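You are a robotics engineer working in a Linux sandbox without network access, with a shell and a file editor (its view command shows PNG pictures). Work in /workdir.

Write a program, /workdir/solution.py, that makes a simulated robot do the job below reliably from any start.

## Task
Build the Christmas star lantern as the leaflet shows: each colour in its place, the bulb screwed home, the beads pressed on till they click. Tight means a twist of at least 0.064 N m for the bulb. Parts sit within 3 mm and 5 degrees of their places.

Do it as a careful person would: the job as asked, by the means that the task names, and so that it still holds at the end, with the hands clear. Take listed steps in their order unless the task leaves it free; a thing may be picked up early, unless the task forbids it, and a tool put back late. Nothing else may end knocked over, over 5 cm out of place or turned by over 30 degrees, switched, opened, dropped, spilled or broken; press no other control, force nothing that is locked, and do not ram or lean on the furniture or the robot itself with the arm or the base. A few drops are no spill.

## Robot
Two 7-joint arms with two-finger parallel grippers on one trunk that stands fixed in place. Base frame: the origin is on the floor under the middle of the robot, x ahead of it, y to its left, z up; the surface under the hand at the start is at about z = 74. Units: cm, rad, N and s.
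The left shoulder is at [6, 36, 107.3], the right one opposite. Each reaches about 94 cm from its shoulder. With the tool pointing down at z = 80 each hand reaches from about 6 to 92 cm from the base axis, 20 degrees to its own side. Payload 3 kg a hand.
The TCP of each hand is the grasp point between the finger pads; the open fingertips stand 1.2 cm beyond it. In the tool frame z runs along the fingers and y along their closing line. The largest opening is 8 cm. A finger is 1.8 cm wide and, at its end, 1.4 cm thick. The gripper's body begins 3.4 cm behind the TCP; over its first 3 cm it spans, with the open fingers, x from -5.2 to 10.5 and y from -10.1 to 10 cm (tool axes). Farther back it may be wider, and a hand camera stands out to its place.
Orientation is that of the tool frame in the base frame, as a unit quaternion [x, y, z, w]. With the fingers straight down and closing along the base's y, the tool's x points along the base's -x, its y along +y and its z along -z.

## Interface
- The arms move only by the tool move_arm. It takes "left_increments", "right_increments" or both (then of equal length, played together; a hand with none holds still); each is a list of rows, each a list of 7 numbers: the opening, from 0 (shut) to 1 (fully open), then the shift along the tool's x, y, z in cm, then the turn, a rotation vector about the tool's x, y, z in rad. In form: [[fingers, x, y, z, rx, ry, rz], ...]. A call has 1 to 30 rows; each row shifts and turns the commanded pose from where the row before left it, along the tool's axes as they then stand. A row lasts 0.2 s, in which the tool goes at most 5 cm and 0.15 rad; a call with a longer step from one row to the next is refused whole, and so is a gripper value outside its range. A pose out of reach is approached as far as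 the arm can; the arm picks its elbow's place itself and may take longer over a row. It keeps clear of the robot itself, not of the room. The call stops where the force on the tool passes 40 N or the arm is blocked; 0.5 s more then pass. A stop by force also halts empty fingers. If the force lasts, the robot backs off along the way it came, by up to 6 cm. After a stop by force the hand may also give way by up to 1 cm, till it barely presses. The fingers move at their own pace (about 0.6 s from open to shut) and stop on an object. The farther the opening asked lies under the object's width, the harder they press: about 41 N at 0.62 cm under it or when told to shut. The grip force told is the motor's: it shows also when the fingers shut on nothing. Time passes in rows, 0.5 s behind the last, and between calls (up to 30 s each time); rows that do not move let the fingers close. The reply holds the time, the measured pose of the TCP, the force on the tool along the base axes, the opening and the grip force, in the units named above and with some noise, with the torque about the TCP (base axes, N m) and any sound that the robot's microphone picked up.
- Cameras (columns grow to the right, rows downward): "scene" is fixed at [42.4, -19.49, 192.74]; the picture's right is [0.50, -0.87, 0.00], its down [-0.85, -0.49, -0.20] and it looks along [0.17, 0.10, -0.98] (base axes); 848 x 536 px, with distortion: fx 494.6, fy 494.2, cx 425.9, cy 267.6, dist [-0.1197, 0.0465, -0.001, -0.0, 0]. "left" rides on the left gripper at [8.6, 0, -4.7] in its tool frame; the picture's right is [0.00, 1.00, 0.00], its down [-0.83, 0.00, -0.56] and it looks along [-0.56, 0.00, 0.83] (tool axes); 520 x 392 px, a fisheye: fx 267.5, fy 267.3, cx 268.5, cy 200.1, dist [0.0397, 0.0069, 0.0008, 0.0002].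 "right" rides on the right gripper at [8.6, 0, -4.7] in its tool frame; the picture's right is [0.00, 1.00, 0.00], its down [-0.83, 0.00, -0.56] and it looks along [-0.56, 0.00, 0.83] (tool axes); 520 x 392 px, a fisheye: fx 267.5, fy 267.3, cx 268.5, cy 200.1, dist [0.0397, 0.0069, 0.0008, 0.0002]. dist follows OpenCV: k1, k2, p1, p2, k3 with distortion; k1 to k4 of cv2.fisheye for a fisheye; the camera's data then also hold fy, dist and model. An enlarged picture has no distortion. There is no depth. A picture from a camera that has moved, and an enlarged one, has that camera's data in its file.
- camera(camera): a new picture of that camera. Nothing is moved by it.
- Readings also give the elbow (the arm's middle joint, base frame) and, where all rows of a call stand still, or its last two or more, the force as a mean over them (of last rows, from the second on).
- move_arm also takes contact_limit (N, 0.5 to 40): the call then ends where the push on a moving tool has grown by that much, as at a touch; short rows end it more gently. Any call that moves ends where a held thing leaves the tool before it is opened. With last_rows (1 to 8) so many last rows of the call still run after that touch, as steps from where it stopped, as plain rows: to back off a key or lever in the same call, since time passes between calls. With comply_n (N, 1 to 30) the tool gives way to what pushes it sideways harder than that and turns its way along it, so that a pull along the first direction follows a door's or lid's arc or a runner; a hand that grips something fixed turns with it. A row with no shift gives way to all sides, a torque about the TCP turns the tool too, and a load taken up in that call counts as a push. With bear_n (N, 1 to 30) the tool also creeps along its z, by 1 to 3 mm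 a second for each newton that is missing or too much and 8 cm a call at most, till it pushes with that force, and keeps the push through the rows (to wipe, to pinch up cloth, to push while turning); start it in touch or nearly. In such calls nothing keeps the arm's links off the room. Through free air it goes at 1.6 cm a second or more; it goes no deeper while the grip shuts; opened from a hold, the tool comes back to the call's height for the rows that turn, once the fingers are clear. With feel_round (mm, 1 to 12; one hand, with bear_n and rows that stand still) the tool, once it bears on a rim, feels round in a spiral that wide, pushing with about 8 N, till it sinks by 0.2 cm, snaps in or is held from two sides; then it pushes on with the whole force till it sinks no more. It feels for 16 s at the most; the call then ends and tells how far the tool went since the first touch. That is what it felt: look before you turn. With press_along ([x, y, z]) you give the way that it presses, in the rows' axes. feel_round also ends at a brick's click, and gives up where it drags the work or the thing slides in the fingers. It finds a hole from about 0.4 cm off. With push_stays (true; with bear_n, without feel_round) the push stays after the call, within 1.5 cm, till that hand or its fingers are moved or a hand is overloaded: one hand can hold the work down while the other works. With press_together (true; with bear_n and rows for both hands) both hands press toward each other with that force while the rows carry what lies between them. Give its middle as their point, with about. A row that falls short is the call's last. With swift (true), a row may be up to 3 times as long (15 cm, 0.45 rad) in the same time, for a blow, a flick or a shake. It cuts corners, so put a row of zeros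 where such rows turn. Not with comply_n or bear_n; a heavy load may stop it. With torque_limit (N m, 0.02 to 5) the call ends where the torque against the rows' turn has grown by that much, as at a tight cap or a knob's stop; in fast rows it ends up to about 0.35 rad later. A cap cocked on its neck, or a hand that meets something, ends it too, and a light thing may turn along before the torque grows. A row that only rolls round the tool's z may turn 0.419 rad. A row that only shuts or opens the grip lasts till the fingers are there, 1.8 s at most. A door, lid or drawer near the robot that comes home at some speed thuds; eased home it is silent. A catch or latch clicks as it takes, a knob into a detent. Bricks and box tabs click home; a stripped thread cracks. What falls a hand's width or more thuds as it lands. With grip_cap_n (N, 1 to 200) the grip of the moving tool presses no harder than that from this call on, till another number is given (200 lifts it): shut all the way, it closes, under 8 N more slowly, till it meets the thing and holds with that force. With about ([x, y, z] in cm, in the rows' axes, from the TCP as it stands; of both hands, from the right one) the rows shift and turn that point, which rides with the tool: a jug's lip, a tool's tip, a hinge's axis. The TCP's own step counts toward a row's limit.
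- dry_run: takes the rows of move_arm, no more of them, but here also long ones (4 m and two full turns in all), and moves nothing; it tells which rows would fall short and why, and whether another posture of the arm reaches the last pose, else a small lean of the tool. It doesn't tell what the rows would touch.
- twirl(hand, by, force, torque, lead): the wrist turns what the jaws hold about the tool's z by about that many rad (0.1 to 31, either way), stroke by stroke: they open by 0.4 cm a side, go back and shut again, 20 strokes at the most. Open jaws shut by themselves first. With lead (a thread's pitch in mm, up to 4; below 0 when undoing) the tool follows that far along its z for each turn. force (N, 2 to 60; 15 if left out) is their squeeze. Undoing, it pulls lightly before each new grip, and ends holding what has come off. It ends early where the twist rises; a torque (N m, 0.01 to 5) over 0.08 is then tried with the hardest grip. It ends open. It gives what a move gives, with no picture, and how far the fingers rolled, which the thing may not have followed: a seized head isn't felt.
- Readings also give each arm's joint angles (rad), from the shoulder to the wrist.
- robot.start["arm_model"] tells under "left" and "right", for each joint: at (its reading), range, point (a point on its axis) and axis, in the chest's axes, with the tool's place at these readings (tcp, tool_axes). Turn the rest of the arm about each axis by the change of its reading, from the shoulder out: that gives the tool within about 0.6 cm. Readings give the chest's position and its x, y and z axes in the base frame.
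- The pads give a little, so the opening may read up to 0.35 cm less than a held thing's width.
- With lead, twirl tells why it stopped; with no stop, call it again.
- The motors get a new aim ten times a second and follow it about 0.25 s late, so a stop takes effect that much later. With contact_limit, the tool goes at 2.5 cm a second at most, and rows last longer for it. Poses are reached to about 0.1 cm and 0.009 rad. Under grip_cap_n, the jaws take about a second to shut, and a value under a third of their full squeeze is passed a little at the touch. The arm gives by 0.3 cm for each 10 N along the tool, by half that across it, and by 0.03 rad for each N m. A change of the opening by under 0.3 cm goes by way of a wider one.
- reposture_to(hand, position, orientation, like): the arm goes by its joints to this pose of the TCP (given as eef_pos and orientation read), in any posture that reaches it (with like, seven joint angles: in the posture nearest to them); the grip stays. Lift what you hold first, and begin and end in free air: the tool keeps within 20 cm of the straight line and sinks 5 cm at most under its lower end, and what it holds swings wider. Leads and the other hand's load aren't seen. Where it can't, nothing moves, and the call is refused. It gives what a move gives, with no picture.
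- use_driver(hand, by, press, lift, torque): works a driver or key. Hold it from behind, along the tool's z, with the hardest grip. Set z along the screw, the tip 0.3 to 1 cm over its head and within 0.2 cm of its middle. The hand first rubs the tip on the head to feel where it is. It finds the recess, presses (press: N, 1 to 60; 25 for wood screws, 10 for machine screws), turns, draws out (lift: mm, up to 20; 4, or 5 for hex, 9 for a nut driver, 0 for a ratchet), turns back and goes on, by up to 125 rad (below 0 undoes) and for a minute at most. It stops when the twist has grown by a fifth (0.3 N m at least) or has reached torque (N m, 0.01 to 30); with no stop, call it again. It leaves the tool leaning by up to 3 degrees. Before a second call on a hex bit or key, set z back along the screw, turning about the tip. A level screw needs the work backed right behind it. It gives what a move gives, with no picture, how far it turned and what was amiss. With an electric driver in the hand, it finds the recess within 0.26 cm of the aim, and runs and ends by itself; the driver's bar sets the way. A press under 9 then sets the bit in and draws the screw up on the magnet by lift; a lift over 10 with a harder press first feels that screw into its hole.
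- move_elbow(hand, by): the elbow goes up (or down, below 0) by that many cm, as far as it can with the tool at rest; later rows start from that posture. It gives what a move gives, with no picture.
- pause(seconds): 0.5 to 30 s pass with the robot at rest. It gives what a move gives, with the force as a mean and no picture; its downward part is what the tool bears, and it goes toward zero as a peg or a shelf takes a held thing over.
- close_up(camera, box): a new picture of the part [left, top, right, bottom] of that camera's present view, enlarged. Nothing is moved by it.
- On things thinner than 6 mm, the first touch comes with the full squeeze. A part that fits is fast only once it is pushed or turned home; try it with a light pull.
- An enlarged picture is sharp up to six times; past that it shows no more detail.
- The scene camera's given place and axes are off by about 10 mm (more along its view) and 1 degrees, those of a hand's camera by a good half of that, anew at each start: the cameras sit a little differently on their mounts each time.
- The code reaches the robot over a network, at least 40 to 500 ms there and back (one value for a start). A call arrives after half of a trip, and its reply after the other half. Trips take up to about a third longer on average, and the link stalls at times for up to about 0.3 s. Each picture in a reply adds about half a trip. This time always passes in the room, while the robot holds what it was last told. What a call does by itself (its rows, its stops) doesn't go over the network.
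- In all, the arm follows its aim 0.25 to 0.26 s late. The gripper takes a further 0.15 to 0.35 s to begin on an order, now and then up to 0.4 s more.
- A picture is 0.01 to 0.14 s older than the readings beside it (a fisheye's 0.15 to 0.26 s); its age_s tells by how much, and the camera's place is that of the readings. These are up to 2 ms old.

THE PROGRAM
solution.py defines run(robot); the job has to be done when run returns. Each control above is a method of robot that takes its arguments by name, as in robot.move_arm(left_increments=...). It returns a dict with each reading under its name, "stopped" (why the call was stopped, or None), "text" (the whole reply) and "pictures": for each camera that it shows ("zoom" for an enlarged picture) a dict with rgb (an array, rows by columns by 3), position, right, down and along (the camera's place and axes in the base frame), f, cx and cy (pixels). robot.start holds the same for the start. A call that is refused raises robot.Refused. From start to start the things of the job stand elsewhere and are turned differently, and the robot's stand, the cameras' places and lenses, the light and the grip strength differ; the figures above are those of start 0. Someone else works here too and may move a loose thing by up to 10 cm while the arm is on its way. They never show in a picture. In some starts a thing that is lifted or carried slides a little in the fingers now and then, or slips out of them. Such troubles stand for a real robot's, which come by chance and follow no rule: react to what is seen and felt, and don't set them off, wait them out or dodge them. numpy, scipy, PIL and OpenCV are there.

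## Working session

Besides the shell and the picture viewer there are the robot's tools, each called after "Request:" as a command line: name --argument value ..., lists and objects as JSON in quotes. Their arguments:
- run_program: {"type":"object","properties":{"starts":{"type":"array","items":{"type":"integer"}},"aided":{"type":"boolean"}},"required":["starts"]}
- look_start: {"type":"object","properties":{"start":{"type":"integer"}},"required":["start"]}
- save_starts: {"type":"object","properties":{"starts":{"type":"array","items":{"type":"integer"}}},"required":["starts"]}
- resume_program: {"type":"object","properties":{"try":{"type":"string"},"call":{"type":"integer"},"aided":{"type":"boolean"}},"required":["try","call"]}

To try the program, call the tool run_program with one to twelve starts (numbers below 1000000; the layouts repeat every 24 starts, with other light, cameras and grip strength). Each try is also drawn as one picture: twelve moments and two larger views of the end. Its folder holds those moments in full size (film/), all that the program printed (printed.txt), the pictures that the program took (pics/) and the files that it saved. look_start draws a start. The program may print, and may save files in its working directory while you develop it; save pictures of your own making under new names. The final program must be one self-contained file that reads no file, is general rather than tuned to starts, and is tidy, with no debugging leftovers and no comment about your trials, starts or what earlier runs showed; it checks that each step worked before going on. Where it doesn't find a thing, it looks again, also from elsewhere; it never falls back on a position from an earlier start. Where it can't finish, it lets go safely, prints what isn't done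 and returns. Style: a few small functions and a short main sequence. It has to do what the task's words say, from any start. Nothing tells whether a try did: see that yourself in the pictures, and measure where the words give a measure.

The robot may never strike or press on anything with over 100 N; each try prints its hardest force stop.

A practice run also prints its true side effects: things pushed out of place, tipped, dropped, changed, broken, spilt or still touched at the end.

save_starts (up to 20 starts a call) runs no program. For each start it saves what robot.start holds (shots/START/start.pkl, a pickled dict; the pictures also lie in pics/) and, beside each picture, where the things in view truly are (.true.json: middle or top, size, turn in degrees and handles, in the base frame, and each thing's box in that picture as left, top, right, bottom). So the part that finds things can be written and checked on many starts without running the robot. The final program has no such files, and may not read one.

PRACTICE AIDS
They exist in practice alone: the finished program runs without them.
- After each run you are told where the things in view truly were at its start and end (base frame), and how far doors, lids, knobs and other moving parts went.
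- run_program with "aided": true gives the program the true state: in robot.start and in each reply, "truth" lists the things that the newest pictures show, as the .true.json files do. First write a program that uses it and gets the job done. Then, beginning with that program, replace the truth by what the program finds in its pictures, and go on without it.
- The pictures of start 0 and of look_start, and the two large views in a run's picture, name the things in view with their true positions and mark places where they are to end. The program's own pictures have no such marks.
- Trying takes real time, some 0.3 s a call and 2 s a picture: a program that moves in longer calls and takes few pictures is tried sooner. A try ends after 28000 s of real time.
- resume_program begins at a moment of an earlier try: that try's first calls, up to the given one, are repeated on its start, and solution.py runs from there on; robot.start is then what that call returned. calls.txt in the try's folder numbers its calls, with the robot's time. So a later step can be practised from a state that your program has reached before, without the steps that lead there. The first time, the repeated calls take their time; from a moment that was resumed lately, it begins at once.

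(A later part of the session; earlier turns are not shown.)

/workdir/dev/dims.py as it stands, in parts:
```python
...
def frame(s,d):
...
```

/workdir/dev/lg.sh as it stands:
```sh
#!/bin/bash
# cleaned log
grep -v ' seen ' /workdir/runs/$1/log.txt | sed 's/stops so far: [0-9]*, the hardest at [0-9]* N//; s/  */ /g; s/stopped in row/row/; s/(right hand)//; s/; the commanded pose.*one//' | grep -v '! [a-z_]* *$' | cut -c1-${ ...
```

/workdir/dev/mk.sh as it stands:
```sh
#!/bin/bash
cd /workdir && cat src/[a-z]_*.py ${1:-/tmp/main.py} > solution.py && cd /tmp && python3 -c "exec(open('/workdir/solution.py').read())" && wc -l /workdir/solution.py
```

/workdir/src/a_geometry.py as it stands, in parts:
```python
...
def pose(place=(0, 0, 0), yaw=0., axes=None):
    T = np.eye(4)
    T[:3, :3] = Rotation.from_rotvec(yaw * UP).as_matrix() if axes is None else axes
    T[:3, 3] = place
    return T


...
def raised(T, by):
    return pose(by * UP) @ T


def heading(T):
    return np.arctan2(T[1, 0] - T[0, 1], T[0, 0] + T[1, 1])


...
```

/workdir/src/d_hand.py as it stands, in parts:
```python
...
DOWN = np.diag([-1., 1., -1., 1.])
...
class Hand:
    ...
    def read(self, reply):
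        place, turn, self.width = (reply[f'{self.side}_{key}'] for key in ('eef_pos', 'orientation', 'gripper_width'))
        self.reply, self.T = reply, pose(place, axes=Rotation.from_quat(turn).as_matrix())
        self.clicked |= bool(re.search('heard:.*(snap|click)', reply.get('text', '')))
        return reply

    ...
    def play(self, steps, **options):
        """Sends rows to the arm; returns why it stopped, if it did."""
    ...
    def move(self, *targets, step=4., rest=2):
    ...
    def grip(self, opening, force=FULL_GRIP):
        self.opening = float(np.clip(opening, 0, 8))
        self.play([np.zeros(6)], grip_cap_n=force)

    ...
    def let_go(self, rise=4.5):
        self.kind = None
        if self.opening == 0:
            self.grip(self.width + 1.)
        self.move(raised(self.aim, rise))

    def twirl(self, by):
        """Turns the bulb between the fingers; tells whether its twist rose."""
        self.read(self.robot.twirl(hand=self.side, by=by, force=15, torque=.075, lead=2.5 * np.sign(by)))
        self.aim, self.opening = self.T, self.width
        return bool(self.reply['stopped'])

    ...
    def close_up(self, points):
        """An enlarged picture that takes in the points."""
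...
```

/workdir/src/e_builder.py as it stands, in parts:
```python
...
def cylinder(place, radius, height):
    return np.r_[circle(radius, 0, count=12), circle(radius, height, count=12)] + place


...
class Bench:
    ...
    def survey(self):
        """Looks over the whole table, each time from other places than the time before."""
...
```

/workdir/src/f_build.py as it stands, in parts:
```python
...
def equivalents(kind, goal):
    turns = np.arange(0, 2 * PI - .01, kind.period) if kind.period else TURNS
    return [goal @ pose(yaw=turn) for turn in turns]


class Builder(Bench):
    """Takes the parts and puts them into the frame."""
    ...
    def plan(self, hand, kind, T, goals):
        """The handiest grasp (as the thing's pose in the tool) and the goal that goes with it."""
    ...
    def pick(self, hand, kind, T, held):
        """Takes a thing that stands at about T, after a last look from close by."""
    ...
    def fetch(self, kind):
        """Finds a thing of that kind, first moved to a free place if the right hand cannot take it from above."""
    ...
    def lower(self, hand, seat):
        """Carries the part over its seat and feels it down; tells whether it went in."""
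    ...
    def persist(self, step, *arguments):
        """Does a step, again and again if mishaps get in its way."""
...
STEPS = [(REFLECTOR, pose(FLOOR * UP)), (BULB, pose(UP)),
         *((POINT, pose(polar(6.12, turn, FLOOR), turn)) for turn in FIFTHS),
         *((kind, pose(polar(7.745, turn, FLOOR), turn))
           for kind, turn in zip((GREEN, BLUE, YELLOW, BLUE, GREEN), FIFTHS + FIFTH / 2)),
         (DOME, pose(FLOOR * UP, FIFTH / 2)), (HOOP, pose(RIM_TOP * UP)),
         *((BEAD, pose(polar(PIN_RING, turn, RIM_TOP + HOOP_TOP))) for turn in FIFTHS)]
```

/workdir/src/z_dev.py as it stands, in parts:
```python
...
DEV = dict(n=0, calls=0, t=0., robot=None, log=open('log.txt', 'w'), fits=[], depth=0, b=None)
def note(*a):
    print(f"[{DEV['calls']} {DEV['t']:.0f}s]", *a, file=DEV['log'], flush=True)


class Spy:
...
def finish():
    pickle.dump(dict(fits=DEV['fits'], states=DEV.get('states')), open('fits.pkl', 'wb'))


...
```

View /workdir/start0/pics/000_scene.png

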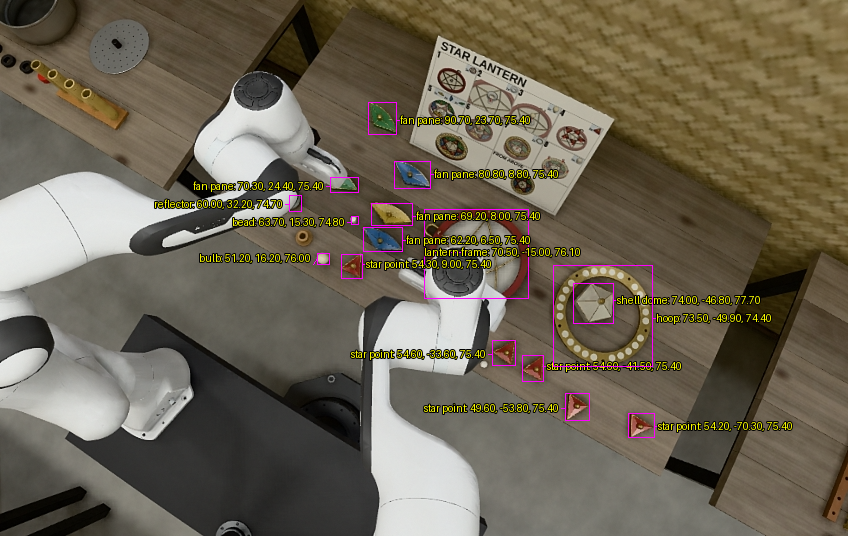

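```bash
cd /workdir && W=200 dev/lg.sh 013_start100 | grep -E 'BULB|twirl|!' | head -70; echo; W=200 dev/lg.sh 013_start105 | grep -E 'BULB|twirl' | head -24
```

```text
[36 95s] ! move_arm row 8 : TOUCH 
[45 104s] BULB start hand 38.4 bulb -122.0 77.9 frame -91.0 tq 0.011 sd 0.019 [0.8, 0.6, 0.1]
[46 170s] ! twirl fingers rolled: 18.326 strokes: 7 ['left_mean force', 'right_mean force', 'fingers rolled', 'strokes']
[55 178s] BULB twirl hand -112.0 bulb -97.0 77.0 frame -92.0 tq -0.011 sd 0.011 [0.1, 0.6, 0.0]
[56 201s] ! twirl fingers rolled: 0.209 strokes: 2 stopped: the twist at the wrist rose to the torque asked for ['left_mean force', 'right_mean force', 'fingers rolled', 'strokes']
[65 209s] BULB twirl hand 55.3 bulb -111.0 77.0 frame -92.0 tq -0.011 sd 0.023 [0.0, 0.2, 0.7]
[75 220s] BULB open hand 38.6 bulb -111.0 77.0 frame -92.0 tq 0.000 sd 0.025 [0.0, 0.5, -0.7]
[85 230s] BULB grip hand 38.6 bulb -111.0 77.0 frame -92.0 tq 0.001 sd 0.020 [0.2, -0.3, -0.5]
[95 240s] BULB in hand 36.9 bulb -112.0 77.0 frame -92.0 tq 0.043 sd 0.025 [0.6, -0.1, 0.3]
[105 250s] BULB in hand 35.2 bulb -114.0 77.0 frame -92.0 tq 0.043 sd 0.016 [-0.7, -0.1, 1.3]
[115 260s] BULB in hand 33.5 bulb -115.0 77.0 frame -92.0 tq 0.038 sd 0.014 [0.5, -1.1, -0.1]
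[125 269s] BULB in hand 31.5 bulb -117.0 77.0 frame -92.0 tq 0.048 sd 0.019 [-0.3, 0.0, -0.2]
[135 279s] BULB in hand 30.1 bulb -119.0 77.0 frame -92.0 tq 0.051 sd 0.015 [0.4, 0.3, -0.7]
[145 289s] BULB in hand 28.2 bulb -120.0 77.0 frame -92.0 tq 0.062 sd 0.016 [0.3, 1.1, -0.2]
[155 300s] BULB in hand 26.4 bulb -122.0 77.0 frame -92.0 tq -0.005 sd 0.019 [0.5, 0.3, -2.7]
[165 309s] BULB in hand 24.9 bulb -123.0 77.0 frame -93.0 tq -0.020 sd 0.024 [0.0, 1.2, -0.5]
[175 319s] BULB in hand 23.2 bulb -124.0 77.0 frame -94.0 tq 0.030 sd 0.029 [-1.0, -0.2, 0.0]
[185 329s] BULB in hand 21.5 bulb -126.0 77.0 frame -95.0 tq 0.009 sd 0.014 [0.4, 0.9, 0.0]
[195 339s] BULB in hand 19.5 bulb -127.0 77.0 frame -96.0 tq 0.068 sd 0.060 [-0.7, 0.1, -0.3]
[205 349s] BULB in hand 17.9 bulb -128.0 77.0 frame -97.0 tq 0.040 sd 0.022 [-0.6, -0.6, -0.8]
[215 359s] BULB in hand 16.3 bulb -129.0 77.0 frame -98.0 tq 0.034 sd 0.013 [0.3, -0.3, -0.9]
[225 369s] BULB open hand 16.2 bulb -129.0 77.0 frame -98.0 tq -0.007 sd 0.023 [-0.5, -0.9, -0.1]
[235 380s] BULB grip hand 16.2 bulb -129.0 77.0 frame -98.0 tq 0.019 sd 0.022 [-1.1, 0.5, 0.0]
[245 390s] BULB out hand 17.8 bulb -128.0 77.0 frame -98.0 tq -0.004 sd 0.017 [0.8, -0.8, 0.9]
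[255 400s] BULB out hand 19.5 bulb -126.0 77.0 frame -98.0 tq -0.009 sd 0.015 [-0.6, -0.5, 0.4]
[265 409s] BULB out hand 21.2 bulb -125.0 77.0 frame -98.0 tq -0.036 sd 0.039 [-0.2, -0.2, -0.4]
[275 419s] BULB out hand 22.7 bulb -124.0 77.0 frame -98.0 tq -0.033 sd 0.010 [-0.1, 0.2, 0.5]
[285 429s] BULB out hand 24.7 bulb -122.0 77.0 frame -98.0 tq -0.020 sd 0.020 [0.3, -0.6, 0.2]
[295 439s] BULB out hand 26.3 bulb -120.0 77.0 frame -98.0 tq -0.028 sd 0.016 [-0.5, 0.6, 0.4]
[305 449s] BULB out hand 28.1 bulb -119.0 77.0 frame -98.0 tq -0.025 sd 0.017 [0.2, 0.1, 0.6]
[315 458s] BULB out hand 29.8 bulb -117.0 77.0 frame -98.0 tq -0.031 sd 0.046 [-0.2, 0.1, 0.0]
[325 468s] BULB out hand 31.5 bulb -115.0 77.0 frame -98.0 tq -0.018 sd 0.026 [0.4, 0.3, -0.4]
[335 478s] BULB out hand 33.2 bulb -114.0 77.0 frame -98.0 tq -0.021 sd 0.025 [-0.7, 0.5, -0.2]
[345 488s] BULB out hand 34.7 bulb -112.0 77.0 frame -98.0 tq -0.013 sd 0.018 [0.0, 0.3, 0.1]
[355 498s] BULB out hand 36.7 bulb -110.0 77.0 frame -98.0 tq -0.014 sd 0.034 [1.0, 0.2, 0.9]
[365 508s] BULB out hand 38.2 bulb -109.0 77.0 frame -98.0 tq -0.003 sd 0.016 [0.6, -0.4, -0.4]
[375 517s] BULB out hand 39.9 bulb -107.0 77.0 frame -98.0 tq 0.013 sd 0.019 [-0.4, -0.5, 0.3]

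[70 148s] BULB start hand 37.5 bulb -18.0 77.9 frame -92.0 tq -0.014 sd 0.021 [0.0, -0.1, -0.4]
[71 212s] ! twirl fingers rolled: 18.151 strokes: 7 ['left_mean force', 'right_mean force', 'fingers rolled', 'strokes']
[80 220s] BULB twirl hand -103.4 bulb 21.0 77.1 frame -92.0 tq 0.000 sd 0.017 [-0.6, 0.0, -0.3]
[81 243s] ! twirl fingers rolled: 0.384 strokes: 2 stopped: the twist at the wrist rose to the torque asked for ['left_mean force', 'right_mean force', 'fingers rolled', 'strokes']
[90 252s] BULB twirl hand 48.3 bulb -8.0 77.0 frame -92.0 tq 0.000 sd 0.024 [0.1, 0.2, -0.1]
[100 262s] BULB open hand 37.3 bulb -8.0 77.0 frame -92.0 tq -0.004 sd 0.012 [0.2, -0.7, -0.7]
[110 273s] BULB grip hand 37.3 bulb -8.0 77.0 frame -92.0 tq 0.010 sd 0.022 [-0.3, -0.9, 0.1]
[120 283s] BULB in hand 35.6 bulb -10.0 77.0 frame -92.0 tq 0.040 sd 0.021 [0.1, -0.2, -0.1]
[130 293s] BULB in hand 33.7 bulb -11.0 77.0 frame -92.0 tq 0.074 sd 0.021 [0.0, -0.3, 0.4]
[140 303s] BULB in hand 32.1 bulb -13.0 77.0 frame -93.0 tq 0.066 sd 0.016 [0.6, 0.5, -0.4]
[150 313s] BULB in hand 30.4 bulb -14.0 77.0 frame -93.0 tq 0.070 sd 0.016 [-0.9, -0.2, 0.0]
[160 323s] BULB in hand 28.8 bulb -16.0 77.0 frame -93.0 tq 0.065 sd 0.022 [0.4, -0.5, 0.3]
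[170 333s] BULB in hand 26.7 bulb -18.0 77.0 frame -93.0 tq -0.005 sd 0.021 [-0.3, -0.1, -0.6]
[180 342s] BULB in hand 25.4 bulb -19.0 77.0 frame -93.0 tq 0.092 sd 0.023 [-1.4, 1.2, 0.2]
[190 353s] BULB in hand 23.4 bulb -20.0 77.0 frame -94.0 tq -0.005 sd 0.015 [0.0, 0.4, -0.5]
[200 363s] BULB in hand 21.6 bulb -22.0 77.0 frame -96.0 tq 0.005 sd 0.021 [0.1, 0.0, -2.5]
[210 373s] BULB in hand 20.1 bulb -23.0 77.0 frame -97.0 tq 0.009 sd 0.020 [-0.1, 0.4, -2.8]
[220 383s] BULB in hand 18.5 bulb -25.0 77.0 frame -99.0 tq 0.061 sd 0.020 [0.8, -0.3, 0.1]
[230 393s] BULB in hand 16.6 bulb -27.0 77.0 frame -101.0 tq 0.015 sd 0.011 [0.4, -0.1, -3.0]
[240 403s] BULB in hand 15.1 bulb -28.0 77.0 frame -102.0 tq 0.010 sd 0.017 [0.1, -0.7, -2.4]
[250 414s] BULB open hand 14.6 bulb -29.0 77.0 frame -103.0 tq 0.006 sd 0.027 [0.3, 0.2, -0.2]
[260 425s] BULB grip hand 14.6 bulb -29.0 77.0 frame -103.0 tq -0.004 sd 0.025 [0.6, -0.5, 0.2]
[270 435s] BULB out hand 16.5 bulb -26.0 77.0 frame -103.0 tq -0.062 sd 0.012 [1.4, -0.5, 1.1]
[280 444s] BULB out hand 17.9 bulb -25.0 77.0 frame -103.0 tq -0.046 sd 0.026 [-1.6, -1.5, 2.9]
```

```bash
cd /workdir && for s in 100 101 102 103 104 105; do echo == $s; W=260 dev/lg.sh 012_start$s | grep -E 'twirl|twist' | tr '\n' ' ' | sed 's/\[[0-9]* [0-9]*s\]//g; s/twist \(-\?0\.[0-9][0-9][0-9]\)[0-9]*/\1/g; s/twist8 \(-\?0\.[0-9][0-9][0-9]\)[0-9]*/(\1)/g'; echo; done
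```

```text
== 100
 ! twirl fingers rolled: 18.326 strokes: 7 ['left_mean force', 'right_mean force', 'fingers rolled', 'strokes']  ! twirl fingers rolled: 0.209 strokes: 2 stopped: the twist at the wrist rose to the torque asked for ['left_mean force', 'right_mean force', 'fingers rolled', 'strokes']  0.065  0.075  (0.066)  0.030  0.065  twist 0.08  (0.057)  twist 0.07  0.055  0.135  (0.026)  0.045  0.135  (0.177) 
== 101
 ! twirl fingers rolled: 18.326 strokes: 7 ['left_mean force', 'right_mean force', 'fingers rolled', 'strokes']  ! twirl fingers rolled: 0.332 strokes: 2 stopped: the twist at the wrist rose to the torque asked for ['left_mean force', 'right_mean force', 'fingers rolled', 'strokes']  0.181  (0.071)  0.161  (0.126) 
== 102
 ! twirl fingers rolled: 18.326 strokes: 7 ['left_mean force', 'right_mean force', 'fingers rolled', 'strokes']  ! twirl fingers rolled: 0.209 strokes: 2 stopped: the twist at the wrist rose to the torque asked for ['left_mean force', 'right_mean force', 'fingers rolled', 'strokes']  0.028  0.038  0.048  0.038  0.088  (0.021)  0.033  0.183  (0.043)  0.193  (0.141) 
== 103
 ! twirl fingers rolled: 15.202 strokes: 8 ['left_mean force', 'right_mean force', 'fingers rolled', 'strokes']  ! twirl fingers rolled: 3.229 strokes: 4 stopped: the twist at the wrist rose to the torque asked for ['left_mean force', 'right_mean force', 'fingers rolled', 'strokes']  0.088  (0.066)  0.043  0.063  0.078  (0.051)  0.053  0.203  (0.139) 
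== 104
 ! twirl fingers rolled: 18.326 strokes: 7 ['left_mean force', 'right_mean force', 'fingers rolled', 'strokes']  ! twirl fingers rolled: 0.209 strokes: 2 stopped: the twist at the wrist rose to the torque asked for ['left_mean force', 'right_mean force', 'fingers rolled', 'strokes']  0.055  twist 0.07  0.055  0.035  0.095  twist8 0.09  0.105  (-0.082)  twist 0.14  (0.113) 
== 105
 ! twirl fingers rolled: 18.151 strokes: 7 ['left_mean force', 'right_mean force', 'fingers rolled', 'strokes']  ! twirl fingers rolled: 2.374 strokes: 3 stopped: the twist at the wrist rose to the torque asked for ['left_mean force', 'right_mean force', 'fingers rolled', 'strokes']  0.001  -0.013  0.001  0.026  0.006  0.016  0.086  (0.062)  0.071  (0.058)  0.091  (0.075)  0.141  (0.122) 
```

```bash
cd /workdir && cat > /tmp/main.py <<'EOF'


def bulb(b, mode):
    hand, (kind, seat) = b.right, STEPS[1]
    T = b.fetch(kind)
    held, goal = b.plan(hand, kind, T, equivalents(kind, b.frame @ seat))
    seat = inv(b.frame) @ goal
    b.pick(hand, kind, T, held)
    b.lower(hand, seat)
    start = hand.aim

    def state(label, n=8):
        q = [hand.read(b.robot.pause(seconds=.5))['right_wrist_torque'][2] for _ in range(n)]
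        F = hand.reply['right_force']
        hand.close_up(cylinder(b.frame[:3, 3], 14, 2))
        t = {x['name']: x for x in DEV['truth']}
        note('BULB', label, 'hand %.1f z %.2f' % (np.degrees(heading(hand.T @ DOWN)), hand.T[2, 3]), 'bulb', t['bulb']['yaw'], t['bulb']['centre'][2], 'frame', t['lantern frame']['yaw'], 'tq %.3f sd %.3f' % (np.mean(q), np.std(q)), F, hand.width)
        return np.mean(q)
    state('start', 1)
    for _ in range(3):
        r = hand.twirl(25)
        state('twirl', 1)
        if r:
            break
    hand.move(pose(hand.aim[:3, 3], axes=start[:3, :3]))
    state('open')
    hand.grip(0, 20)
    state('grip')
    hand.play([np.zeros(6)] * 6, bear_n=6, push_stays=True)
    state('press')
    if mode == 'strip':
        for i in range(26):
            hand.play([[0, 0, 0, 0, 0, .06], np.zeros(6)], bear_n=6, push_stays=True)
            if state('in') > .45:
                break
    else:
        for i in range(4):
            r = hand.play([[0, 0, 0, 0, 0, .012]] * 30, bear_n=6, push_stays=True, torque_limit=.11)
            note('stopped', r)
            state('in')
            if r:
                break
        for i in range(3):
            hand.play([[0, 0, 0, 0, 0, .02], np.zeros(6)], bear_n=6, push_stays=True)
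            state('in')
        hand.aim = hand.T
        hand.grip(3.8)
        state('open')
        hand.grip(0, 20)
        hand.play([np.zeros(6)] * 6, bear_n=6, push_stays=True)
        state('press')
        for i in range(10):
            hand.play([[0, 0, 0, 0, 0, -.06], np.zeros(6)], bear_n=6, push_stays=True)
            state('out')
    hand.aim = hand.T
    hand.let_go()


def run(robot):
    b = Builder(Spy(robot))
    x, y = [t['centre'][:2] for t in robot.start['truth'] if t['name'] == 'lantern frame'][0]
    try:
        b.survey()
        b.persist(b.calibrate)
        bulb(b, 'strip' if x == 63.7 else 'limit')
    except Exception:
        note(traceback.format_exc())
        print(traceback.format_exc()[-300:])
    finish()
EOF
dev/mk.sh
```

```text
1491 /workdir/solution.py
```

Request:
run_program --starts '[100,101]' --aided true

```text
start 100: the program ran to its end; ended at 476 s after 338 calls; force stops 0; side effects: none; picture: runs/014_start100/film.png
truly, at the start (base frame, cm): lantern frame middle [63.7, -16.4, 76.1], turned -91.0 degrees; star point middle [44.1, -28.1, 75.4], turned -179.0 degrees; fan pane middle [78.7, 32.7, 75.4], turned 177.0 degrees; star point middle [47.2, -36.6, 75.4], turned -88.0 degrees; fan pane middle [60.0, 4.8, 75.4], turned -94.0 degrees; star point middle [48.2, -44.3, 75.4], turned -105.0 degrees; fan pane middle [72.7, 18.2, 75.4], turned 166.0 degrees; star point middle [50.1, -62.7, 75.4], turned -158.0 degrees; fan pane middle [77.0, 5.5, 75.4], turned -82.0 degrees; star point middle [50.2, 3.5, 75.4], turned 176.0 degrees; fan pane middle [83.7, 21.4, 75.4], turned 92.0 degrees; shell dome middle [68.9, -42.3, 77.7], turned -58.0 degrees; reflector middle [58.7, 30.6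, 74.7], turned 62.0 degrees; hoop middle [67.0, -44.0, 74.4], turned -83.0 degrees; bulb middle [61.2, 18.5, 76.0], turned -120.0 degrees; bead middle [44.5, -13.2, 74.8], turned -147.0 degrees
truly, at the end (base frame, cm): lantern frame middle [63.4, -16.7, 76.1], turned -92.0 degrees; star point middle [44.1, -28.1, 75.4], turned -179.0 degrees; fan pane middle [78.7, 32.7, 75.4], turned 177.0 degrees; star point middle [47.2, -36.6, 75.4], turned -88.0 degrees; fan pane middle [60.0, 4.8, 75.4], turned -94.0 degrees; star point middle [48.2, -44.3, 75.4], turned -105.0 degrees; fan pane middle [72.7, 18.2, 75.4], turned 166.0 degrees; star point middle [50.1, -62.7, 75.4], turned -158.0 degrees; fan pane middle [77.0, 5.5, 75.4], turned -82.0 degrees; star point middle [50.2, 3.5, 75.4], turned 176.0 degrees; fan pane middle [83.7, 21.4, 75.4], turned 92.0 degrees; shell dome middle [68.9, -42.3, 77.7], turned -58.0 degrees; reflector middle [58.7, 30.6, 74.7], turned 62.0 degrees; hoop middle [67.0, -44.0, 74.4], turned -83.0 degrees; bulb middle [61.8, -16.7, 77.0], turned -123.0 degrees; bead middle [44.5, -13.2, 74.8], turned -147.0 degrees

start 101: the program ran to its end; ended at 432 s after 254 calls; force stops 0; side effects: none; picture: runs/014_start101/film.png
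truly, at the start (base frame, cm): lantern frame middle [66.3, -16.5, 76.1], turned -88.0 degrees; star point middle [46.4, -8.9, 75.4], turned -15.0 degrees; fan pane middle [80.5, 30.4, 75.4], turned 18.0 degrees; star point middle [47.1, -38.5, 75.4], turned -126.0 degrees; fan pane middle [57.2, 6.5, 75.4], turned -90.0 degrees; star point middle [46.8, -51.3, 75.4], turned -93.0 degrees; fan pane middle [66.9, 19.0, 75.4], turned -92.0 degrees; star point middle [42.1, -68.9, 75.4], turned 158.0 degrees; fan pane middle [76.8, 4.9, 75.4], turned -112.0 degrees; star point middle [75.8, 18.6, 75.4], turned 29.0 degrees; fan pane middle [66.3, 34.9, 75.4], turned 34.0 degrees; shell dome middle [69.6, -47.9, 77.7], turned -46.0 degrees; reflector middle [50.7, 35.6, 74.7], turned 55.0 degrees; hoop middle [67.1, -49.7, 74.4], turned -79.0 degrees; bulb middle [45.0, 16.0, 76.0], turned -68.0 degrees; bead middle [56.6, 17.1, 74.8], turned 118.0 degrees
truly, at the end (base frame, cm): lantern frame middle [66.1, -16.6, 76.1], turned -88.0 degrees; star point middle [46.4, -8.9, 75.4], turned -15.0 degrees; fan pane middle [80.5, 30.4, 75.4], turned 18.0 degrees; star point middle [47.1, -38.5, 75.4], turned -126.0 degrees; fan pane middle [57.2, 6.5, 75.4], turned -90.0 degrees; star point middle [46.8, -51.3, 75.4], turned -93.0 degrees; fan pane middle [66.9, 19.0, 75.4], turned -92.0 degrees; star point middle [42.1, -68.9, 75.4], turned 158.0 degrees; fan pane middle [76.8, 4.9, 75.4], turned -112.0 degrees; star point middle [75.8, 18.6, 75.4], turned 29.0 degrees; fan pane middle [66.3, 34.9, 75.4], turned 34.0 degrees; shell dome middle [69.6, -47.9, 77.7], turned -46.0 degrees; reflector middle [50.7, 35.6, 74.7], turned 55.0 degrees; hoop middle [67.1,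 -49.7, 74.4], turned -79.0 degrees; bulb middle [64.5, -16.6, 77.1], turned -59.0 degrees; bead middle [56.6, 17.1, 74.8], turned 118.0 degrees
```

```bash
cd /workdir && W=170 dev/lg.sh 014_start100 | grep -E 'BULB|twirl|!' | cut -c1-150| head -70; echo; W=200 dev/lg.sh 014_start101 | grep -E 'BULB|twirl|!|stopped' | cut -c1-170 | head -44
```

```text
[38 95s] ! move_arm row 12 : TOUCH 
[40 96s] BULB start hand 38.0 z 78.76 bulb -122.0 77.9 frame -91.0 tq 0.000 sd 0.000 [-0.2, -0.6, -0.2] 2.65
[41 162s] ! twirl fingers rolled: 18.326 strokes: 7 ['left_mean force', 'right_mean force', 'fingers rolled', 'strokes']
[43 163s] BULB twirl hand -112.6 z 78.11 bulb -98.0 77.0 frame -92.0 tq 0.010 sd 0.000 [0.4, -0.6, 0.6] 4.14
[44 185s] ! twirl fingers rolled: 0.192 strokes: 2 stopped: the twist at the wrist rose to the torque asked for ['left_mean force', 'right_mean force'
[46 186s] BULB twirl hand 54.1 z 78.11 bulb -112.0 77.0 frame -92.0 tq -0.050 sd 0.000 [0.0, 0.8, 0.1] 4.14
[56 197s] BULB open hand 38.0 z 78.10 bulb -112.0 77.0 frame -92.0 tq 0.003 sd 0.023 [-0.1, -0.8, 0.3] 4.14
[66 207s] BULB grip hand 38.0 z 78.10 bulb -112.0 77.0 frame -92.0 tq -0.018 sd 0.012 [-1.3, -0.5, 1.1] 2.66
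[76 218s] BULB press hand 38.0 z 78.12 bulb -112.0 77.0 frame -92.0 tq -0.025 sd 0.031 [-1.8, -1.8, 6.8] 2.66
[86 228s] BULB in hand 34.6 z 78.12 bulb -115.0 77.0 frame -92.0 tq 0.046 sd 0.036 [-2.8, -1.3, 6.2] 2.66
[96 237s] BULB in hand 31.3 z 78.09 bulb -118.0 77.0 frame -92.0 tq 0.014 sd 0.021 [-1.4, -1.2, 7.3] 2.66
[106 247s] BULB in hand 27.6 z 78.06 bulb -121.0 77.0 frame -92.0 tq -0.040 sd 0.035 [-0.1, -0.6, 4.8] 2.66
[116 257s] BULB in hand 24.0 z 78.05 bulb -123.0 77.0 frame -92.0 tq -0.021 sd 0.074 [-1.4, 0.7, 5.9] 2.66
[126 267s] BULB in hand 21.0 z 78.04 bulb -123.0 77.0 frame -92.0 tq 0.089 sd 0.055 [-0.3, 1.3, 4.5] 2.66
[136 276s] BULB in hand 18.1 z 77.98 bulb -123.0 77.0 frame -92.0 tq 0.234 sd 0.017 [-0.4, 0.3, 5.3] 2.65
[146 286s] BULB in hand 14.1 z 77.96 bulb -123.0 77.0 frame -92.0 tq 0.094 sd 0.060 [-0.2, 0.0, 4.8] 2.65
[156 296s] BULB in hand 10.5 z 77.92 bulb -123.0 77.0 frame -92.0 tq 0.020 sd 0.015 [-0.9, 0.8, 4.3] 2.65
[166 306s] BULB in hand 7.0 z 77.92 bulb -123.0 77.0 frame -92.0 tq 0.085 sd 0.034 [-0.7, 0.8, 5.0] 2.65
[176 316s] BULB in hand 3.8 z 77.88 bulb -123.0 77.0 frame -92.0 tq 0.122 sd 0.022 [-0.7, 1.6, 5.9] 2.65
[186 326s] BULB in hand 0.5 z 77.83 bulb -123.0 77.0 frame -92.0 tq 0.150 sd 0.025 [0.2, 0.4, 5.9] 2.65
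[196 335s] BULB in hand -3.4 z 77.80 bulb -123.0 77.0 frame -92.0 tq 0.080 sd 0.065 [0.8, 0.8, 5.8] 2.64
[206 345s] BULB in hand -6.3 z 77.77 bulb -123.0 77.0 frame -92.0 tq 0.226 sd 0.021 [1.9, -0.3, 5.4] 2.65
[216 355s] BULB in hand -10.0 z 77.76 bulb -123.0 77.0 frame -92.0 tq 0.051 sd 0.018 [0.0, 0.3, 5.2] 2.65
[226 365s] BULB in hand -13.5 z 77.71 bulb -123.0 77.0 frame -92.0 tq 0.029 sd 0.020 [0.4, 0.3, 5.1] 2.66
[236 375s] BULB in hand -16.7 z 77.71 bulb -123.0 77.0 frame -92.0 tq 0.065 sd 0.049 [-0.7, -1.2, 5.2] 2.65
[246 385s] BULB in hand -20.3 z 77.66 bulb -123.0 77.0 frame -92.0 tq 0.064 sd 0.080 [-0.7, 1.1, 5.1] 2.65
[256 394s] BULB in hand -23.3 z 77.64 bulb -123.0 77.0 frame -92.0 tq 0.245 sd 0.013 [-1.4, 1.1, 6.2] 2.66
[266 404s] BULB in hand -26.9 z 77.62 bulb -123.0 77.0 frame -92.0 tq 0.178 sd 0.027 [-0.3, 0.1, 6.6] 2.71
[276 414s] BULB in hand -30.5 z 77.62 bulb -123.0 77.0 frame -92.0 tq 0.179 sd 0.027 [-0.6, 1.3, 6.7] 2.71
[286 424s] BULB in hand -34.0 z 77.59 bulb -123.0 77.0 frame -92.0 tq 0.121 sd 0.051 [-0.6, 2.0, 4.6] 2.71
[296 434s] BULB in hand -37.6 z 77.54 bulb -123.0 77.0 frame -92.0 tq 0.076 sd 0.046 [0.7, 0.3, 5.8] 2.7
[306 444s] BULB in hand -41.5 z 77.51 bulb -123.0 77.0 frame -92.0 tq -0.040 sd 0.085 [0.8, 0.5, 5.7] 2.68
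[316 453s] BULB in hand -44.6 z 77.50 bulb -123.0 77.0 frame -92.0 tq 0.040 sd 0.028 [1.8, -0.4, 5.9] 2.67
[326 463s] BULB in hand -48.0 z 77.48 bulb -123.0 77.0 frame -92.0 tq 0.008 sd 0.057 [0.9, -0.7, 4.3] 2.67
[336 473s] BULB in hand -51.3 z 77.44 bulb -123.0 77.0 frame -92.0 tq 0.084 sd 0.044 [-0.8, 1.9, 5.9] 2.67

[51 115s] ! move_arm row 12 : TOUCH 
[53 116s] BULB start hand 32.4 z 78.98 bulb -95.0 77.9 frame -88.0 tq -0.030 sd 0.000 [2.0, -2.4, -0.4] 2.61
[54 178s] ! twirl fingers rolled: 15.202 strokes: 8 ['left_mean force', 'right_mean force', 'fingers rolled', 'strokes']
[56 180s] BULB twirl hand -118.4 z 78.39 bulb 116.0 77.2 frame -88.0 tq 0.020 sd 0.000 [0.3, 1.2, -0.4] 4.15
[57 215s] ! twirl fingers rolled: 3.473 strokes: 4 stopped: the twist at the wrist rose to the torque asked for ['left_mean force', 'right_mean force', 'fingers rolled', 
[59 216s] BULB twirl hand 97.0 z 78.24 bulb -85.0 77.0 frame -88.0 tq 0.020 sd 0.000 [0.1, -0.3, -0.9] 4.2
[69 228s] BULB open hand 32.3 z 78.22 bulb -85.0 77.0 frame -88.0 tq -0.010 sd 0.020 [0.1, 0.1, 0.9] 4.2
[79 240s] BULB grip hand 32.3 z 78.22 bulb -85.0 77.0 frame -88.0 tq 0.010 sd 0.023 [-0.6, 1.3, 0.2] 2.67
[89 251s] BULB press hand 32.1 z 78.22 bulb -84.0 77.0 frame -88.0 tq -0.084 sd 0.031 [-2.3, -0.4, 6.4] 2.67
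[90 254s] ! move_arm row 8 : the torque grew by the amount asked 
[90 254s] stopped row 8 : the torque grew by the amount asked
[99 264s] BULB in hand 28.2 z 78.20 bulb -88.0 77.0 frame -88.0 tq -0.013 sd 0.020 [-0.2, -0.1, -0.5] 2.67
[109 274s] BULB in hand 27.1 z 78.20 bulb -88.0 77.0 frame -88.0 tq -0.009 sd 0.018 [-1.8, -0.9, 6.4] 2.67
[119 285s] BULB in hand 26.2 z 78.24 bulb -89.0 77.0 frame -88.0 tq 0.033 sd 0.020 [-2.1, -0.8, 6.2] 2.67
[129 296s] BULB in hand 24.8 z 78.22 bulb -90.0 77.0 frame -88.0 tq -0.006 sd 0.035 [-1.2, 0.6, 5.7] 2.67
[139 306s] BULB open hand 24.8 z 77.93 bulb -90.0 77.0 frame -88.0 tq 0.005 sd 0.018 [-0.2, 0.4, -0.7] 3.76
[150 320s] BULB press hand 25.0 z 77.89 bulb -90.0 77.0 frame -88.0 tq 0.048 sd 0.038 [-1.9, -0.9, 6.1] 2.63
[160 330s] BULB out hand 28.1 z 77.89 bulb -87.0 77.0 frame -88.0 tq -0.075 sd 0.032 [-2.9, -1.0, 5.9] 2.63
[170 341s] BULB out hand 31.6 z 77.89 bulb -84.0 77.0 frame -88.0 tq 0.010 sd 0.046 [-1.4, 0.6, 4.6] 2.63
[180 352s] BULB out hand 35.2 z 77.87 bulb -81.0 77.0 frame -88.0 tq 0.062 sd 0.044 [-1.0, 1.3, 6.3] 2.63
[190 362s] BULB out hand 38.4 z 77.83 bulb -79.0 77.0 frame -88.0 tq 0.038 sd 0.018 [-0.9, -0.7, 5.6] 2.63
[200 373s] BULB out hand 42.0 z 77.81 bulb -76.0 77.0 frame -88.0 tq 0.035 sd 0.032 [-0.3, 1.3, 5.2] 2.63
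[210 384s] BULB out hand 45.3 z 77.83 bulb -73.0 77.0 frame -88.0 tq -0.006 sd 0.013 [-1.1, -0.5, 4.6] 2.63
[220 394s] BULB out hand 48.8 z 77.81 bulb -69.0 77.0 frame -88.0 tq -0.020 sd 0.016 [-0.2, -0.8, 5.2] 2.63
[230 405s] BULB out hand 52.1 z 77.82 bulb -66.0 77.1 frame -88.0 tq 0.005 sd 0.011 [-1.8, 1.2, 7.8] 2.63
[240 416s] BULB out hand 55.7 z 77.80 bulb -62.0 77.1 frame -88.0 tq -0.018 sd 0.015 [-2.4, -1.0, 7.1] 2.63
[250 427s] BULB out hand 58.9 z 77.81 bulb -59.0 77.1 frame -88.0 tq -0.002 sd 0.008 [-0.9, -0.7, 7.2] 2.63
```

```bash
cd /workdir && sed -i 's/lead=2.5 \* np.sign(by)/lead=3. * np.sign(by)/' src/d_hand.py && cat > /tmp/main.py <<'EOF'


def bulb(b, mode):
    hand, (kind, seat) = b.right, STEPS[1]
    T = b.fetch(kind)
    held, goal = b.plan(hand, kind, T, equivalents(kind, b.frame @ seat))
    seat = inv(b.frame) @ goal
    b.pick(hand, kind, T, held)
    b.lower(hand, seat)
    start = hand.aim

    def state(label, n=4):
        q0 = hand.reply['right_wrist_torque'][2]
        q = [hand.read(b.robot.pause(seconds=.5))['right_wrist_torque'][2] for _ in range(n)]
        F = hand.reply['right_force']
        hand.close_up(cylinder(b.frame[:3, 3], 14, 2))
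        t = {x['name']: x for x in DEV['truth']}
        note('BULB', label, 'hand %.1f z %.2f' % (np.degrees(heading(hand.T @ DOWN)), hand.T[2, 3]), 'bulb', t['bulb']['yaw'], t['bulb']['centre'][2], 'frame', t['lantern frame']['yaw'], 'tq', q0, q, F, hand.width)
    state('start', 1)
    for _ in range(3):
        r = hand.twirl(25)
        state('twirl', 1)
        if r:
            break
    home = pose(hand.aim[:3, 3], axes=start[:3, :3])
    trials = [(15, .2, l) for l in (.08, .1, .13, .16, .2, .25)] + [(20, .2, l) for l in (.1, .13, .16, .2, .25, .3)]
    if mode == 'strip':
        trials = [(20, .2, .1), (20, .2, .13), (20, .2, .2)] + [(200, .4, l) for l in (.2, .3, .4, .55, .7, 1.)]
    for force, dip, limit in trials:
        hand.grip(4.2)
        hand.move(home)
        hand.grip(0, force)
        hand.move(raised(hand.aim, -dip))
        q = hand.reply['right_wrist_torque'][2]
        r = hand.play([[0, 0, .004, 0, 0, .02]] * 30, torque_limit=limit)
        state(f'{force} {limit} q0 {q} {bool(r)}')
    hand.aim = hand.T
    hand.let_go()


def run(robot):
    b = Builder(Spy(robot))
    x, y = [t['centre'][:2] for t in robot.start['truth'] if t['name'] == 'lantern frame'][0]
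    try:
        b.survey()
        b.persist(b.calibrate)
        bulb(b, 'strip' if x == 63.7 else 'limit')
    except Exception:
        note(traceback.format_exc())
        print(traceback.format_exc()[-300:])
    finish()
EOF
dev/mk.sh
```

```text
1473 /workdir/solution.py
```

Request:
run_program --starts '[100,101]' --aided true

```text
start 100: the program ran to its end; ended at 343 s after 159 calls; force stops 0; side effects: none; picture: runs/015_start100/film.png
truly, at the start (base frame, cm): lantern frame middle [63.7, -16.4, 76.1], turned -91.0 degrees; star point middle [44.1, -28.1, 75.4], turned -179.0 degrees; fan pane middle [78.7, 32.7, 75.4], turned 177.0 degrees; star point middle [47.2, -36.6, 75.4], turned -88.0 degrees; fan pane middle [60.0, 4.8, 75.4], turned -94.0 degrees; star point middle [48.2, -44.3, 75.4], turned -105.0 degrees; fan pane middle [72.7, 18.2, 75.4], turned 166.0 degrees; star point middle [50.1, -62.7, 75.4], turned -158.0 degrees; fan pane middle [77.0, 5.5, 75.4], turned -82.0 degrees; star point middle [50.2, 3.5, 75.4], turned 176.0 degrees; fan pane middle [83.7, 21.4, 75.4], turned 92.0 degrees; shell dome middle [68.9, -42.3, 77.7], turned -58.0 degrees; reflector middle [58.7, 30.6, 74.7], turned 62.0 degrees; hoop middle [67.0, -44.0, 74.4], turned -83.0 degrees; bulb middle [61.2, 18.5, 76.0], turned -120.0 degrees; bead middle [44.5, -13.2, 74.8], turned -147.0 degrees
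truly, at the end (base frame, cm): lantern frame middle [63.8, -17.1, 76.1], turned -105.0 degrees; star point middle [44.1, -28.1, 75.4], turned -179.0 degrees; fan pane middle [78.7, 32.7, 75.4], turned 177.0 degrees; star point middle [47.2, -36.6, 75.4], turned -88.0 degrees; fan pane middle [60.0, 4.8, 75.4], turned -94.0 degrees; star point middle [48.2, -44.3, 75.4], turned -105.0 degrees; fan pane middle [72.7, 18.2, 75.4], turned 166.0 degrees; star point middle [50.1, -62.7, 75.4], turned -158.0 degrees; fan pane middle [77.0, 5.5, 75.4], turned -82.0 degrees; star point middle [50.2, 3.5, 75.4], turned 176.0 degrees; fan pane middle [83.7, 21.4, 75.4], turned 92.0 degrees; shell dome middle [68.9, -42.3, 77.7], turned -58.0 degrees; reflector middle [58.7, 30.6, 74.7], turned 62.0 degrees; hoop middle [67.0, -44.0, 74.4], turned -83.0 degrees; bulb middle [62.4, -16.7, 77.0], turned -136.0 degrees; bead middle [44.5, -13.2, 74.8], turned -147.0 degrees

start 101: the program ran to its end; ended at 398 s after 184 calls; force stops 0; side effects: none; picture: runs/015_start101/film.png
truly, at the start (base frame, cm): lantern frame middle [66.3, -16.5, 76.1], turned -88.0 degrees; star point middle [46.4, -8.9, 75.4], turned -15.0 degrees; fan pane middle [80.5, 30.4, 75.4], turned 18.0 degrees; star point middle [47.1, -38.5, 75.4], turned -126.0 degrees; fan pane middle [57.2, 6.5, 75.4], turned -90.0 degrees; star point middle [46.8, -51.3, 75.4], turned -93.0 degrees; fan pane middle [66.9, 19.0, 75.4], turned -92.0 degrees; star point middle [42.1, -68.9, 75.4], turned 158.0 degrees; fan pane middle [76.8, 4.9, 75.4], turned -112.0 degrees; star point middle [75.8, 18.6, 75.4], turned 29.0 degrees; fan pane middle [66.3, 34.9, 75.4], turned 34.0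 degrees; shell dome middle [69.6, -47.9, 77.7], turned -46.0 degrees; reflector middle [50.7, 35.6, 74.7], turned 55.0 degrees; hoop middle [67.1, -49.7, 74.4], turned -79.0 degrees; bulb middle [45.0, 16.0, 76.0], turned -68.0 degrees; bead middle [56.6, 17.1, 74.8], turned 118.0 degrees
truly, at the end (base frame, cm): lantern frame middle [66.2, -16.9, 76.1], turned -93.0 degrees; star point middle [46.4, -8.9, 75.4], turned -15.0 degrees; fan pane middle [80.5, 30.4, 75.4], turned 18.0 degrees; star point middle [47.1, -38.5, 75.4], turned -126.0 degrees; fan pane middle [57.2, 6.5, 75.4], turned -90.0 degrees; star point middle [46.8, -51.3, 75.4], turned -93.0 degrees; fan pane middle [66.9, 19.0, 75.4], turned -92.0 degrees; star point middle [42.1, -68.9, 75.4], turned 158.0 degrees; fan pane middle [76.8, 4.9, 75.4], turned -112.0 degrees; star point middle [75.8, 18.6, 75.4], turned 29.0 degrees; fan pane middle [66.3, 34.9, 75.4], turned 34.0 degrees; shell dome middle [69.6, -47.9, 77.7], turned -46.0 degrees; reflector middle [50.7, 35.6, 74.7], turned 55.0 degrees; hoop middle [67.1, -49.7, 74.4], turned -79.0 degrees; bulb middle [64.6, -16.9, 77.0], turned -101.0 degrees; bead middle [56.6, 17.1, 74.8], turned 118.0 degrees
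```

```bash
cd /workdir && W=200 dev/lg.sh 015_start100 | grep -E 'BULB|twirl|!' | cut -c1-170| head -70; echo; W=200 dev/lg.sh 015_start101 | grep -E 'BULB|twirl|!|stopped' | cut -c1-170 | head -44
```

```text
[36 93s] ! move_arm row 9 : TOUCH 
[38 94s] BULB start hand 38.4 z 78.75 bulb -122.0 77.9 frame -91.0 tq 0.02 [-0.01] [-2.2, -1.5, 1.2] 2.65
[39 160s] ! twirl fingers rolled: 18.326 strokes: 7 ['left_mean force', 'right_mean force', 'fingers rolled', 'strokes']
[41 161s] BULB twirl hand -111.7 z 77.97 bulb -97.0 77.0 frame -92.0 tq -0.01 [0.01] [0.8, 0.9, 0.7] 4.18
[42 183s] ! twirl fingers rolled: 0.209 strokes: 2 stopped: the twist at the wrist rose to the torque asked for ['left_mean force', 'right_mean force', 'fingers rolled', 
[44 184s] BULB twirl hand 49.8 z 78.02 bulb -116.0 77.0 frame -92.0 tq 0.03 [0.0] [0.0, -0.3, 0.3] 4.14
[49 193s] ! move_arm row 8 : the torque grew by the amount asked 
[54 197s] BULB 20 0.1 q0 0.09 True hand 30.6 z 78.03 bulb -122.0 77.0 frame -92.0 tq 0.04 [0.04, 0.03, 0.04, 0.02] [0.5, -0.3, 0.6] 2.63
[59 204s] ! move_arm row 3 : the torque grew by the amount asked 
[64 208s] BULB 20 0.13 q0 -0.02 True hand 38.1 z 78.04 bulb -123.0 77.0 frame -92.0 tq -0.08 [0.03, -0.01, -0.03, 0.01] [-0.2, -0.1, -0.6] 2.64
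[69 215s] ! move_arm row 3 : the torque grew by the amount asked 
[74 219s] BULB 20 0.2 q0 -0.03 True hand 37.8 z 78.02 bulb -122.0 77.0 frame -92.0 tq -0.07 [-0.07, -0.05, -0.06, -0.09] [0.3, -0.1, 0.3] 2.65
[84 232s] ! move_arm row 3 : the torque grew by the amount asked 
[89 236s] BULB 200 0.2 q0 -0.07 True hand 37.1 z 77.98 bulb -123.0 77.0 frame -92.0 tq 0.0 [0.04, 0.01, 0.04, 0.03] [-0.7, 0.2, -0.4] 2.6
[98 247s] ! move_arm row 3 : the torque grew by the amount asked 
[103 251s] BULB 200 0.3 q0 -0.02 True hand 37.5 z 77.97 bulb -122.0 77.0 frame -92.0 tq -0.02 [-0.14, -0.03, -0.07, -0.02] [-1.1, -0.6, -0.4] 2.63
[108 258s] ! move_arm row 4 : the torque grew by the amount asked 
[113 262s] BULB 200 0.4 q0 0.01 True hand 37.2 z 77.98 bulb -122.0 77.0 frame -92.0 tq 0.0 [0.02, -0.02, 0.0, 0.03] [1.0, 0.6, 0.1] 2.63
[123 284s] BULB 200 0.55 q0 0.04 False hand 5.1 z 77.90 bulb -136.0 77.0 frame -105.0 tq 0.5 [0.49, 0.46, 0.51, 0.46] [-1.2, -1.1, 4.6] 2.56
[138 309s] BULB 200 0.7 q0 -0.01 False hand 4.2 z 77.92 bulb -135.0 77.0 frame -105.0 tq 0.1 [-0.03, -0.01, 0.01, 0.06] [-4.4, -1.9, 19.8] 2.62
[155 337s] BULB 200 1.0 q0 -0.01 False hand 4.8 z 77.64 bulb -136.0 77.0 frame -105.0 tq 0.57 [0.55, 0.55, 0.48, 0.39] [2.7, -0.8, 14.9] 2.6

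[54 119s] ! move_arm row 9 : TOUCH 
[56 120s] BULB start hand 32.3 z 78.83 bulb -96.0 77.9 frame -88.0 tq 0.0 [0.0] [-0.5, -0.3, 0.5] 2.62
[57 184s] ! twirl fingers rolled: 18.151 strokes: 7 ['left_mean force', 'right_mean force', 'fingers rolled', 'strokes']
[59 185s] BULB twirl hand -108.3 z 78.08 bulb -55.0 77.1 frame -88.0 tq 0.0 [0.0] [1.3, -0.1, 0.0] 4.14
[60 207s] ! twirl fingers rolled: 0.384 strokes: 2 stopped: the twist at the wrist rose to the torque asked for ['left_mean force', 'right_mean force', 'fingers rolled', 
[62 208s] BULB twirl hand 41.7 z 78.10 bulb -85.0 77.0 frame -89.0 tq 0.01 [-0.01] [0.6, 1.8, 0.6] 4.14
[67 215s] ! move_arm row 3 : the torque grew by the amount asked 
[72 220s] BULB 15 0.08 q0 -0.01 True hand 31.3 z 78.09 bulb -87.0 77.0 frame -89.0 tq -0.02 [-0.03, -0.04, -0.04, -0.01] [-0.3, 0.4, 0.2] 2.67
[77 226s] ! move_arm row 3 : the torque grew by the amount asked 
[82 231s] BULB 15 0.1 q0 0.02 True hand 30.9 z 78.06 bulb -88.0 77.0 frame -89.0 tq -0.1 [-0.06, -0.01, -0.04, -0.04] [0.2, 0.3, 0.0] 2.67
[87 241s] ! move_arm row 10 : the torque grew by the amount asked 
[92 245s] BULB 15 0.13 q0 -0.01 True hand 22.3 z 78.07 bulb -97.0 77.0 frame -89.0 tq -0.01 [-0.01, 0.01, 0.01, -0.03] [-0.1, 1.0, 0.5] 2.67
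[97 255s] ! move_arm row 9 : the torque grew by the amount asked 
[102 260s] BULB 15 0.16 q0 0.04 True hand 24.8 z 78.01 bulb -97.0 77.0 frame -89.0 tq -0.03 [-0.02, 0.03, -0.01, 0.0] [-0.9, 1.1, 1.0] 2.62
[107 277s] ! move_arm row 30 : the torque grew by the amount asked 
[112 281s] BULB 15 0.2 q0 0.02 True hand -0.9 z 77.93 bulb -98.0 77.0 frame -90.0 tq 0.01 [-0.05, -0.02, -0.02, 0.03] [-0.9, -0.3, -0.1] 2.65
[122 300s] BULB 15 0.25 q0 0.11 False hand -1.5 z 77.97 bulb -98.0 77.0 frame -90.0 tq 0.19 [0.19, 0.21, 0.23, 0.22] [-0.2, -0.6, 2.8] 2.7
[127 307s] ! move_arm row 2 : the torque grew by the amount asked 
[132 311s] BULB 20 0.1 q0 -0.04 True hand -2.4 z 78.12 bulb -98.0 77.0 frame -90.0 tq -0.02 [-0.07, -0.01, -0.03, -0.01] [0.7, -0.8, 0.7] 2.65
[137 320s] ! move_arm row 4 : the torque grew by the amount asked 
[142 325s] BULB 20 0.13 q0 0.1 True hand 29.4 z 78.13 bulb -98.0 77.0 frame -90.0 tq 0.01 [0.04, 0.0, 0.03, 0.0] [0.9, 0.4, -0.6] 2.63
[147 334s] ! move_arm row 9 : the torque grew by the amount asked 
[152 338s] BULB 20 0.16 q0 0.09 True hand 24.3 z 78.07 bulb -98.0 77.0 frame -91.0 tq -0.11 [-0.11, -0.11, -0.05, 0.01] [0.3, 0.0, -0.2] 2.62
[157 355s] ! move_arm row 30 : the torque grew by the amount asked 
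[162 360s] BULB 20 0.2 q0 0.07 True hand -1.4 z 77.94 bulb -100.0 77.0 frame -92.0 tq 0.07 [-0.01, 0.0, 0.01, 0.03] [-0.4, 0.6, -0.1] 2.65
[167 372s] ! move_arm row 15 : the torque grew by the amount asked 
[172 376s] BULB 20 0.25 q0 -0.01 True hand 17.9 z 78.05 bulb -100.0 77.0 frame -92.0 tq -0.05 [-0.06, -0.03, -0.03, -0.09] [-0.8, -0.6, -0.5] 2.64
[182 395s] BULB 20 0.3 q0 0.11 False hand -1.8 z 77.97 bulb -101.0 77.0 frame -93.0 tq 0.2 [0.13, 0.08, 0.13, 0.07] [-2.7, -2.2, -0.8] 2.66
```

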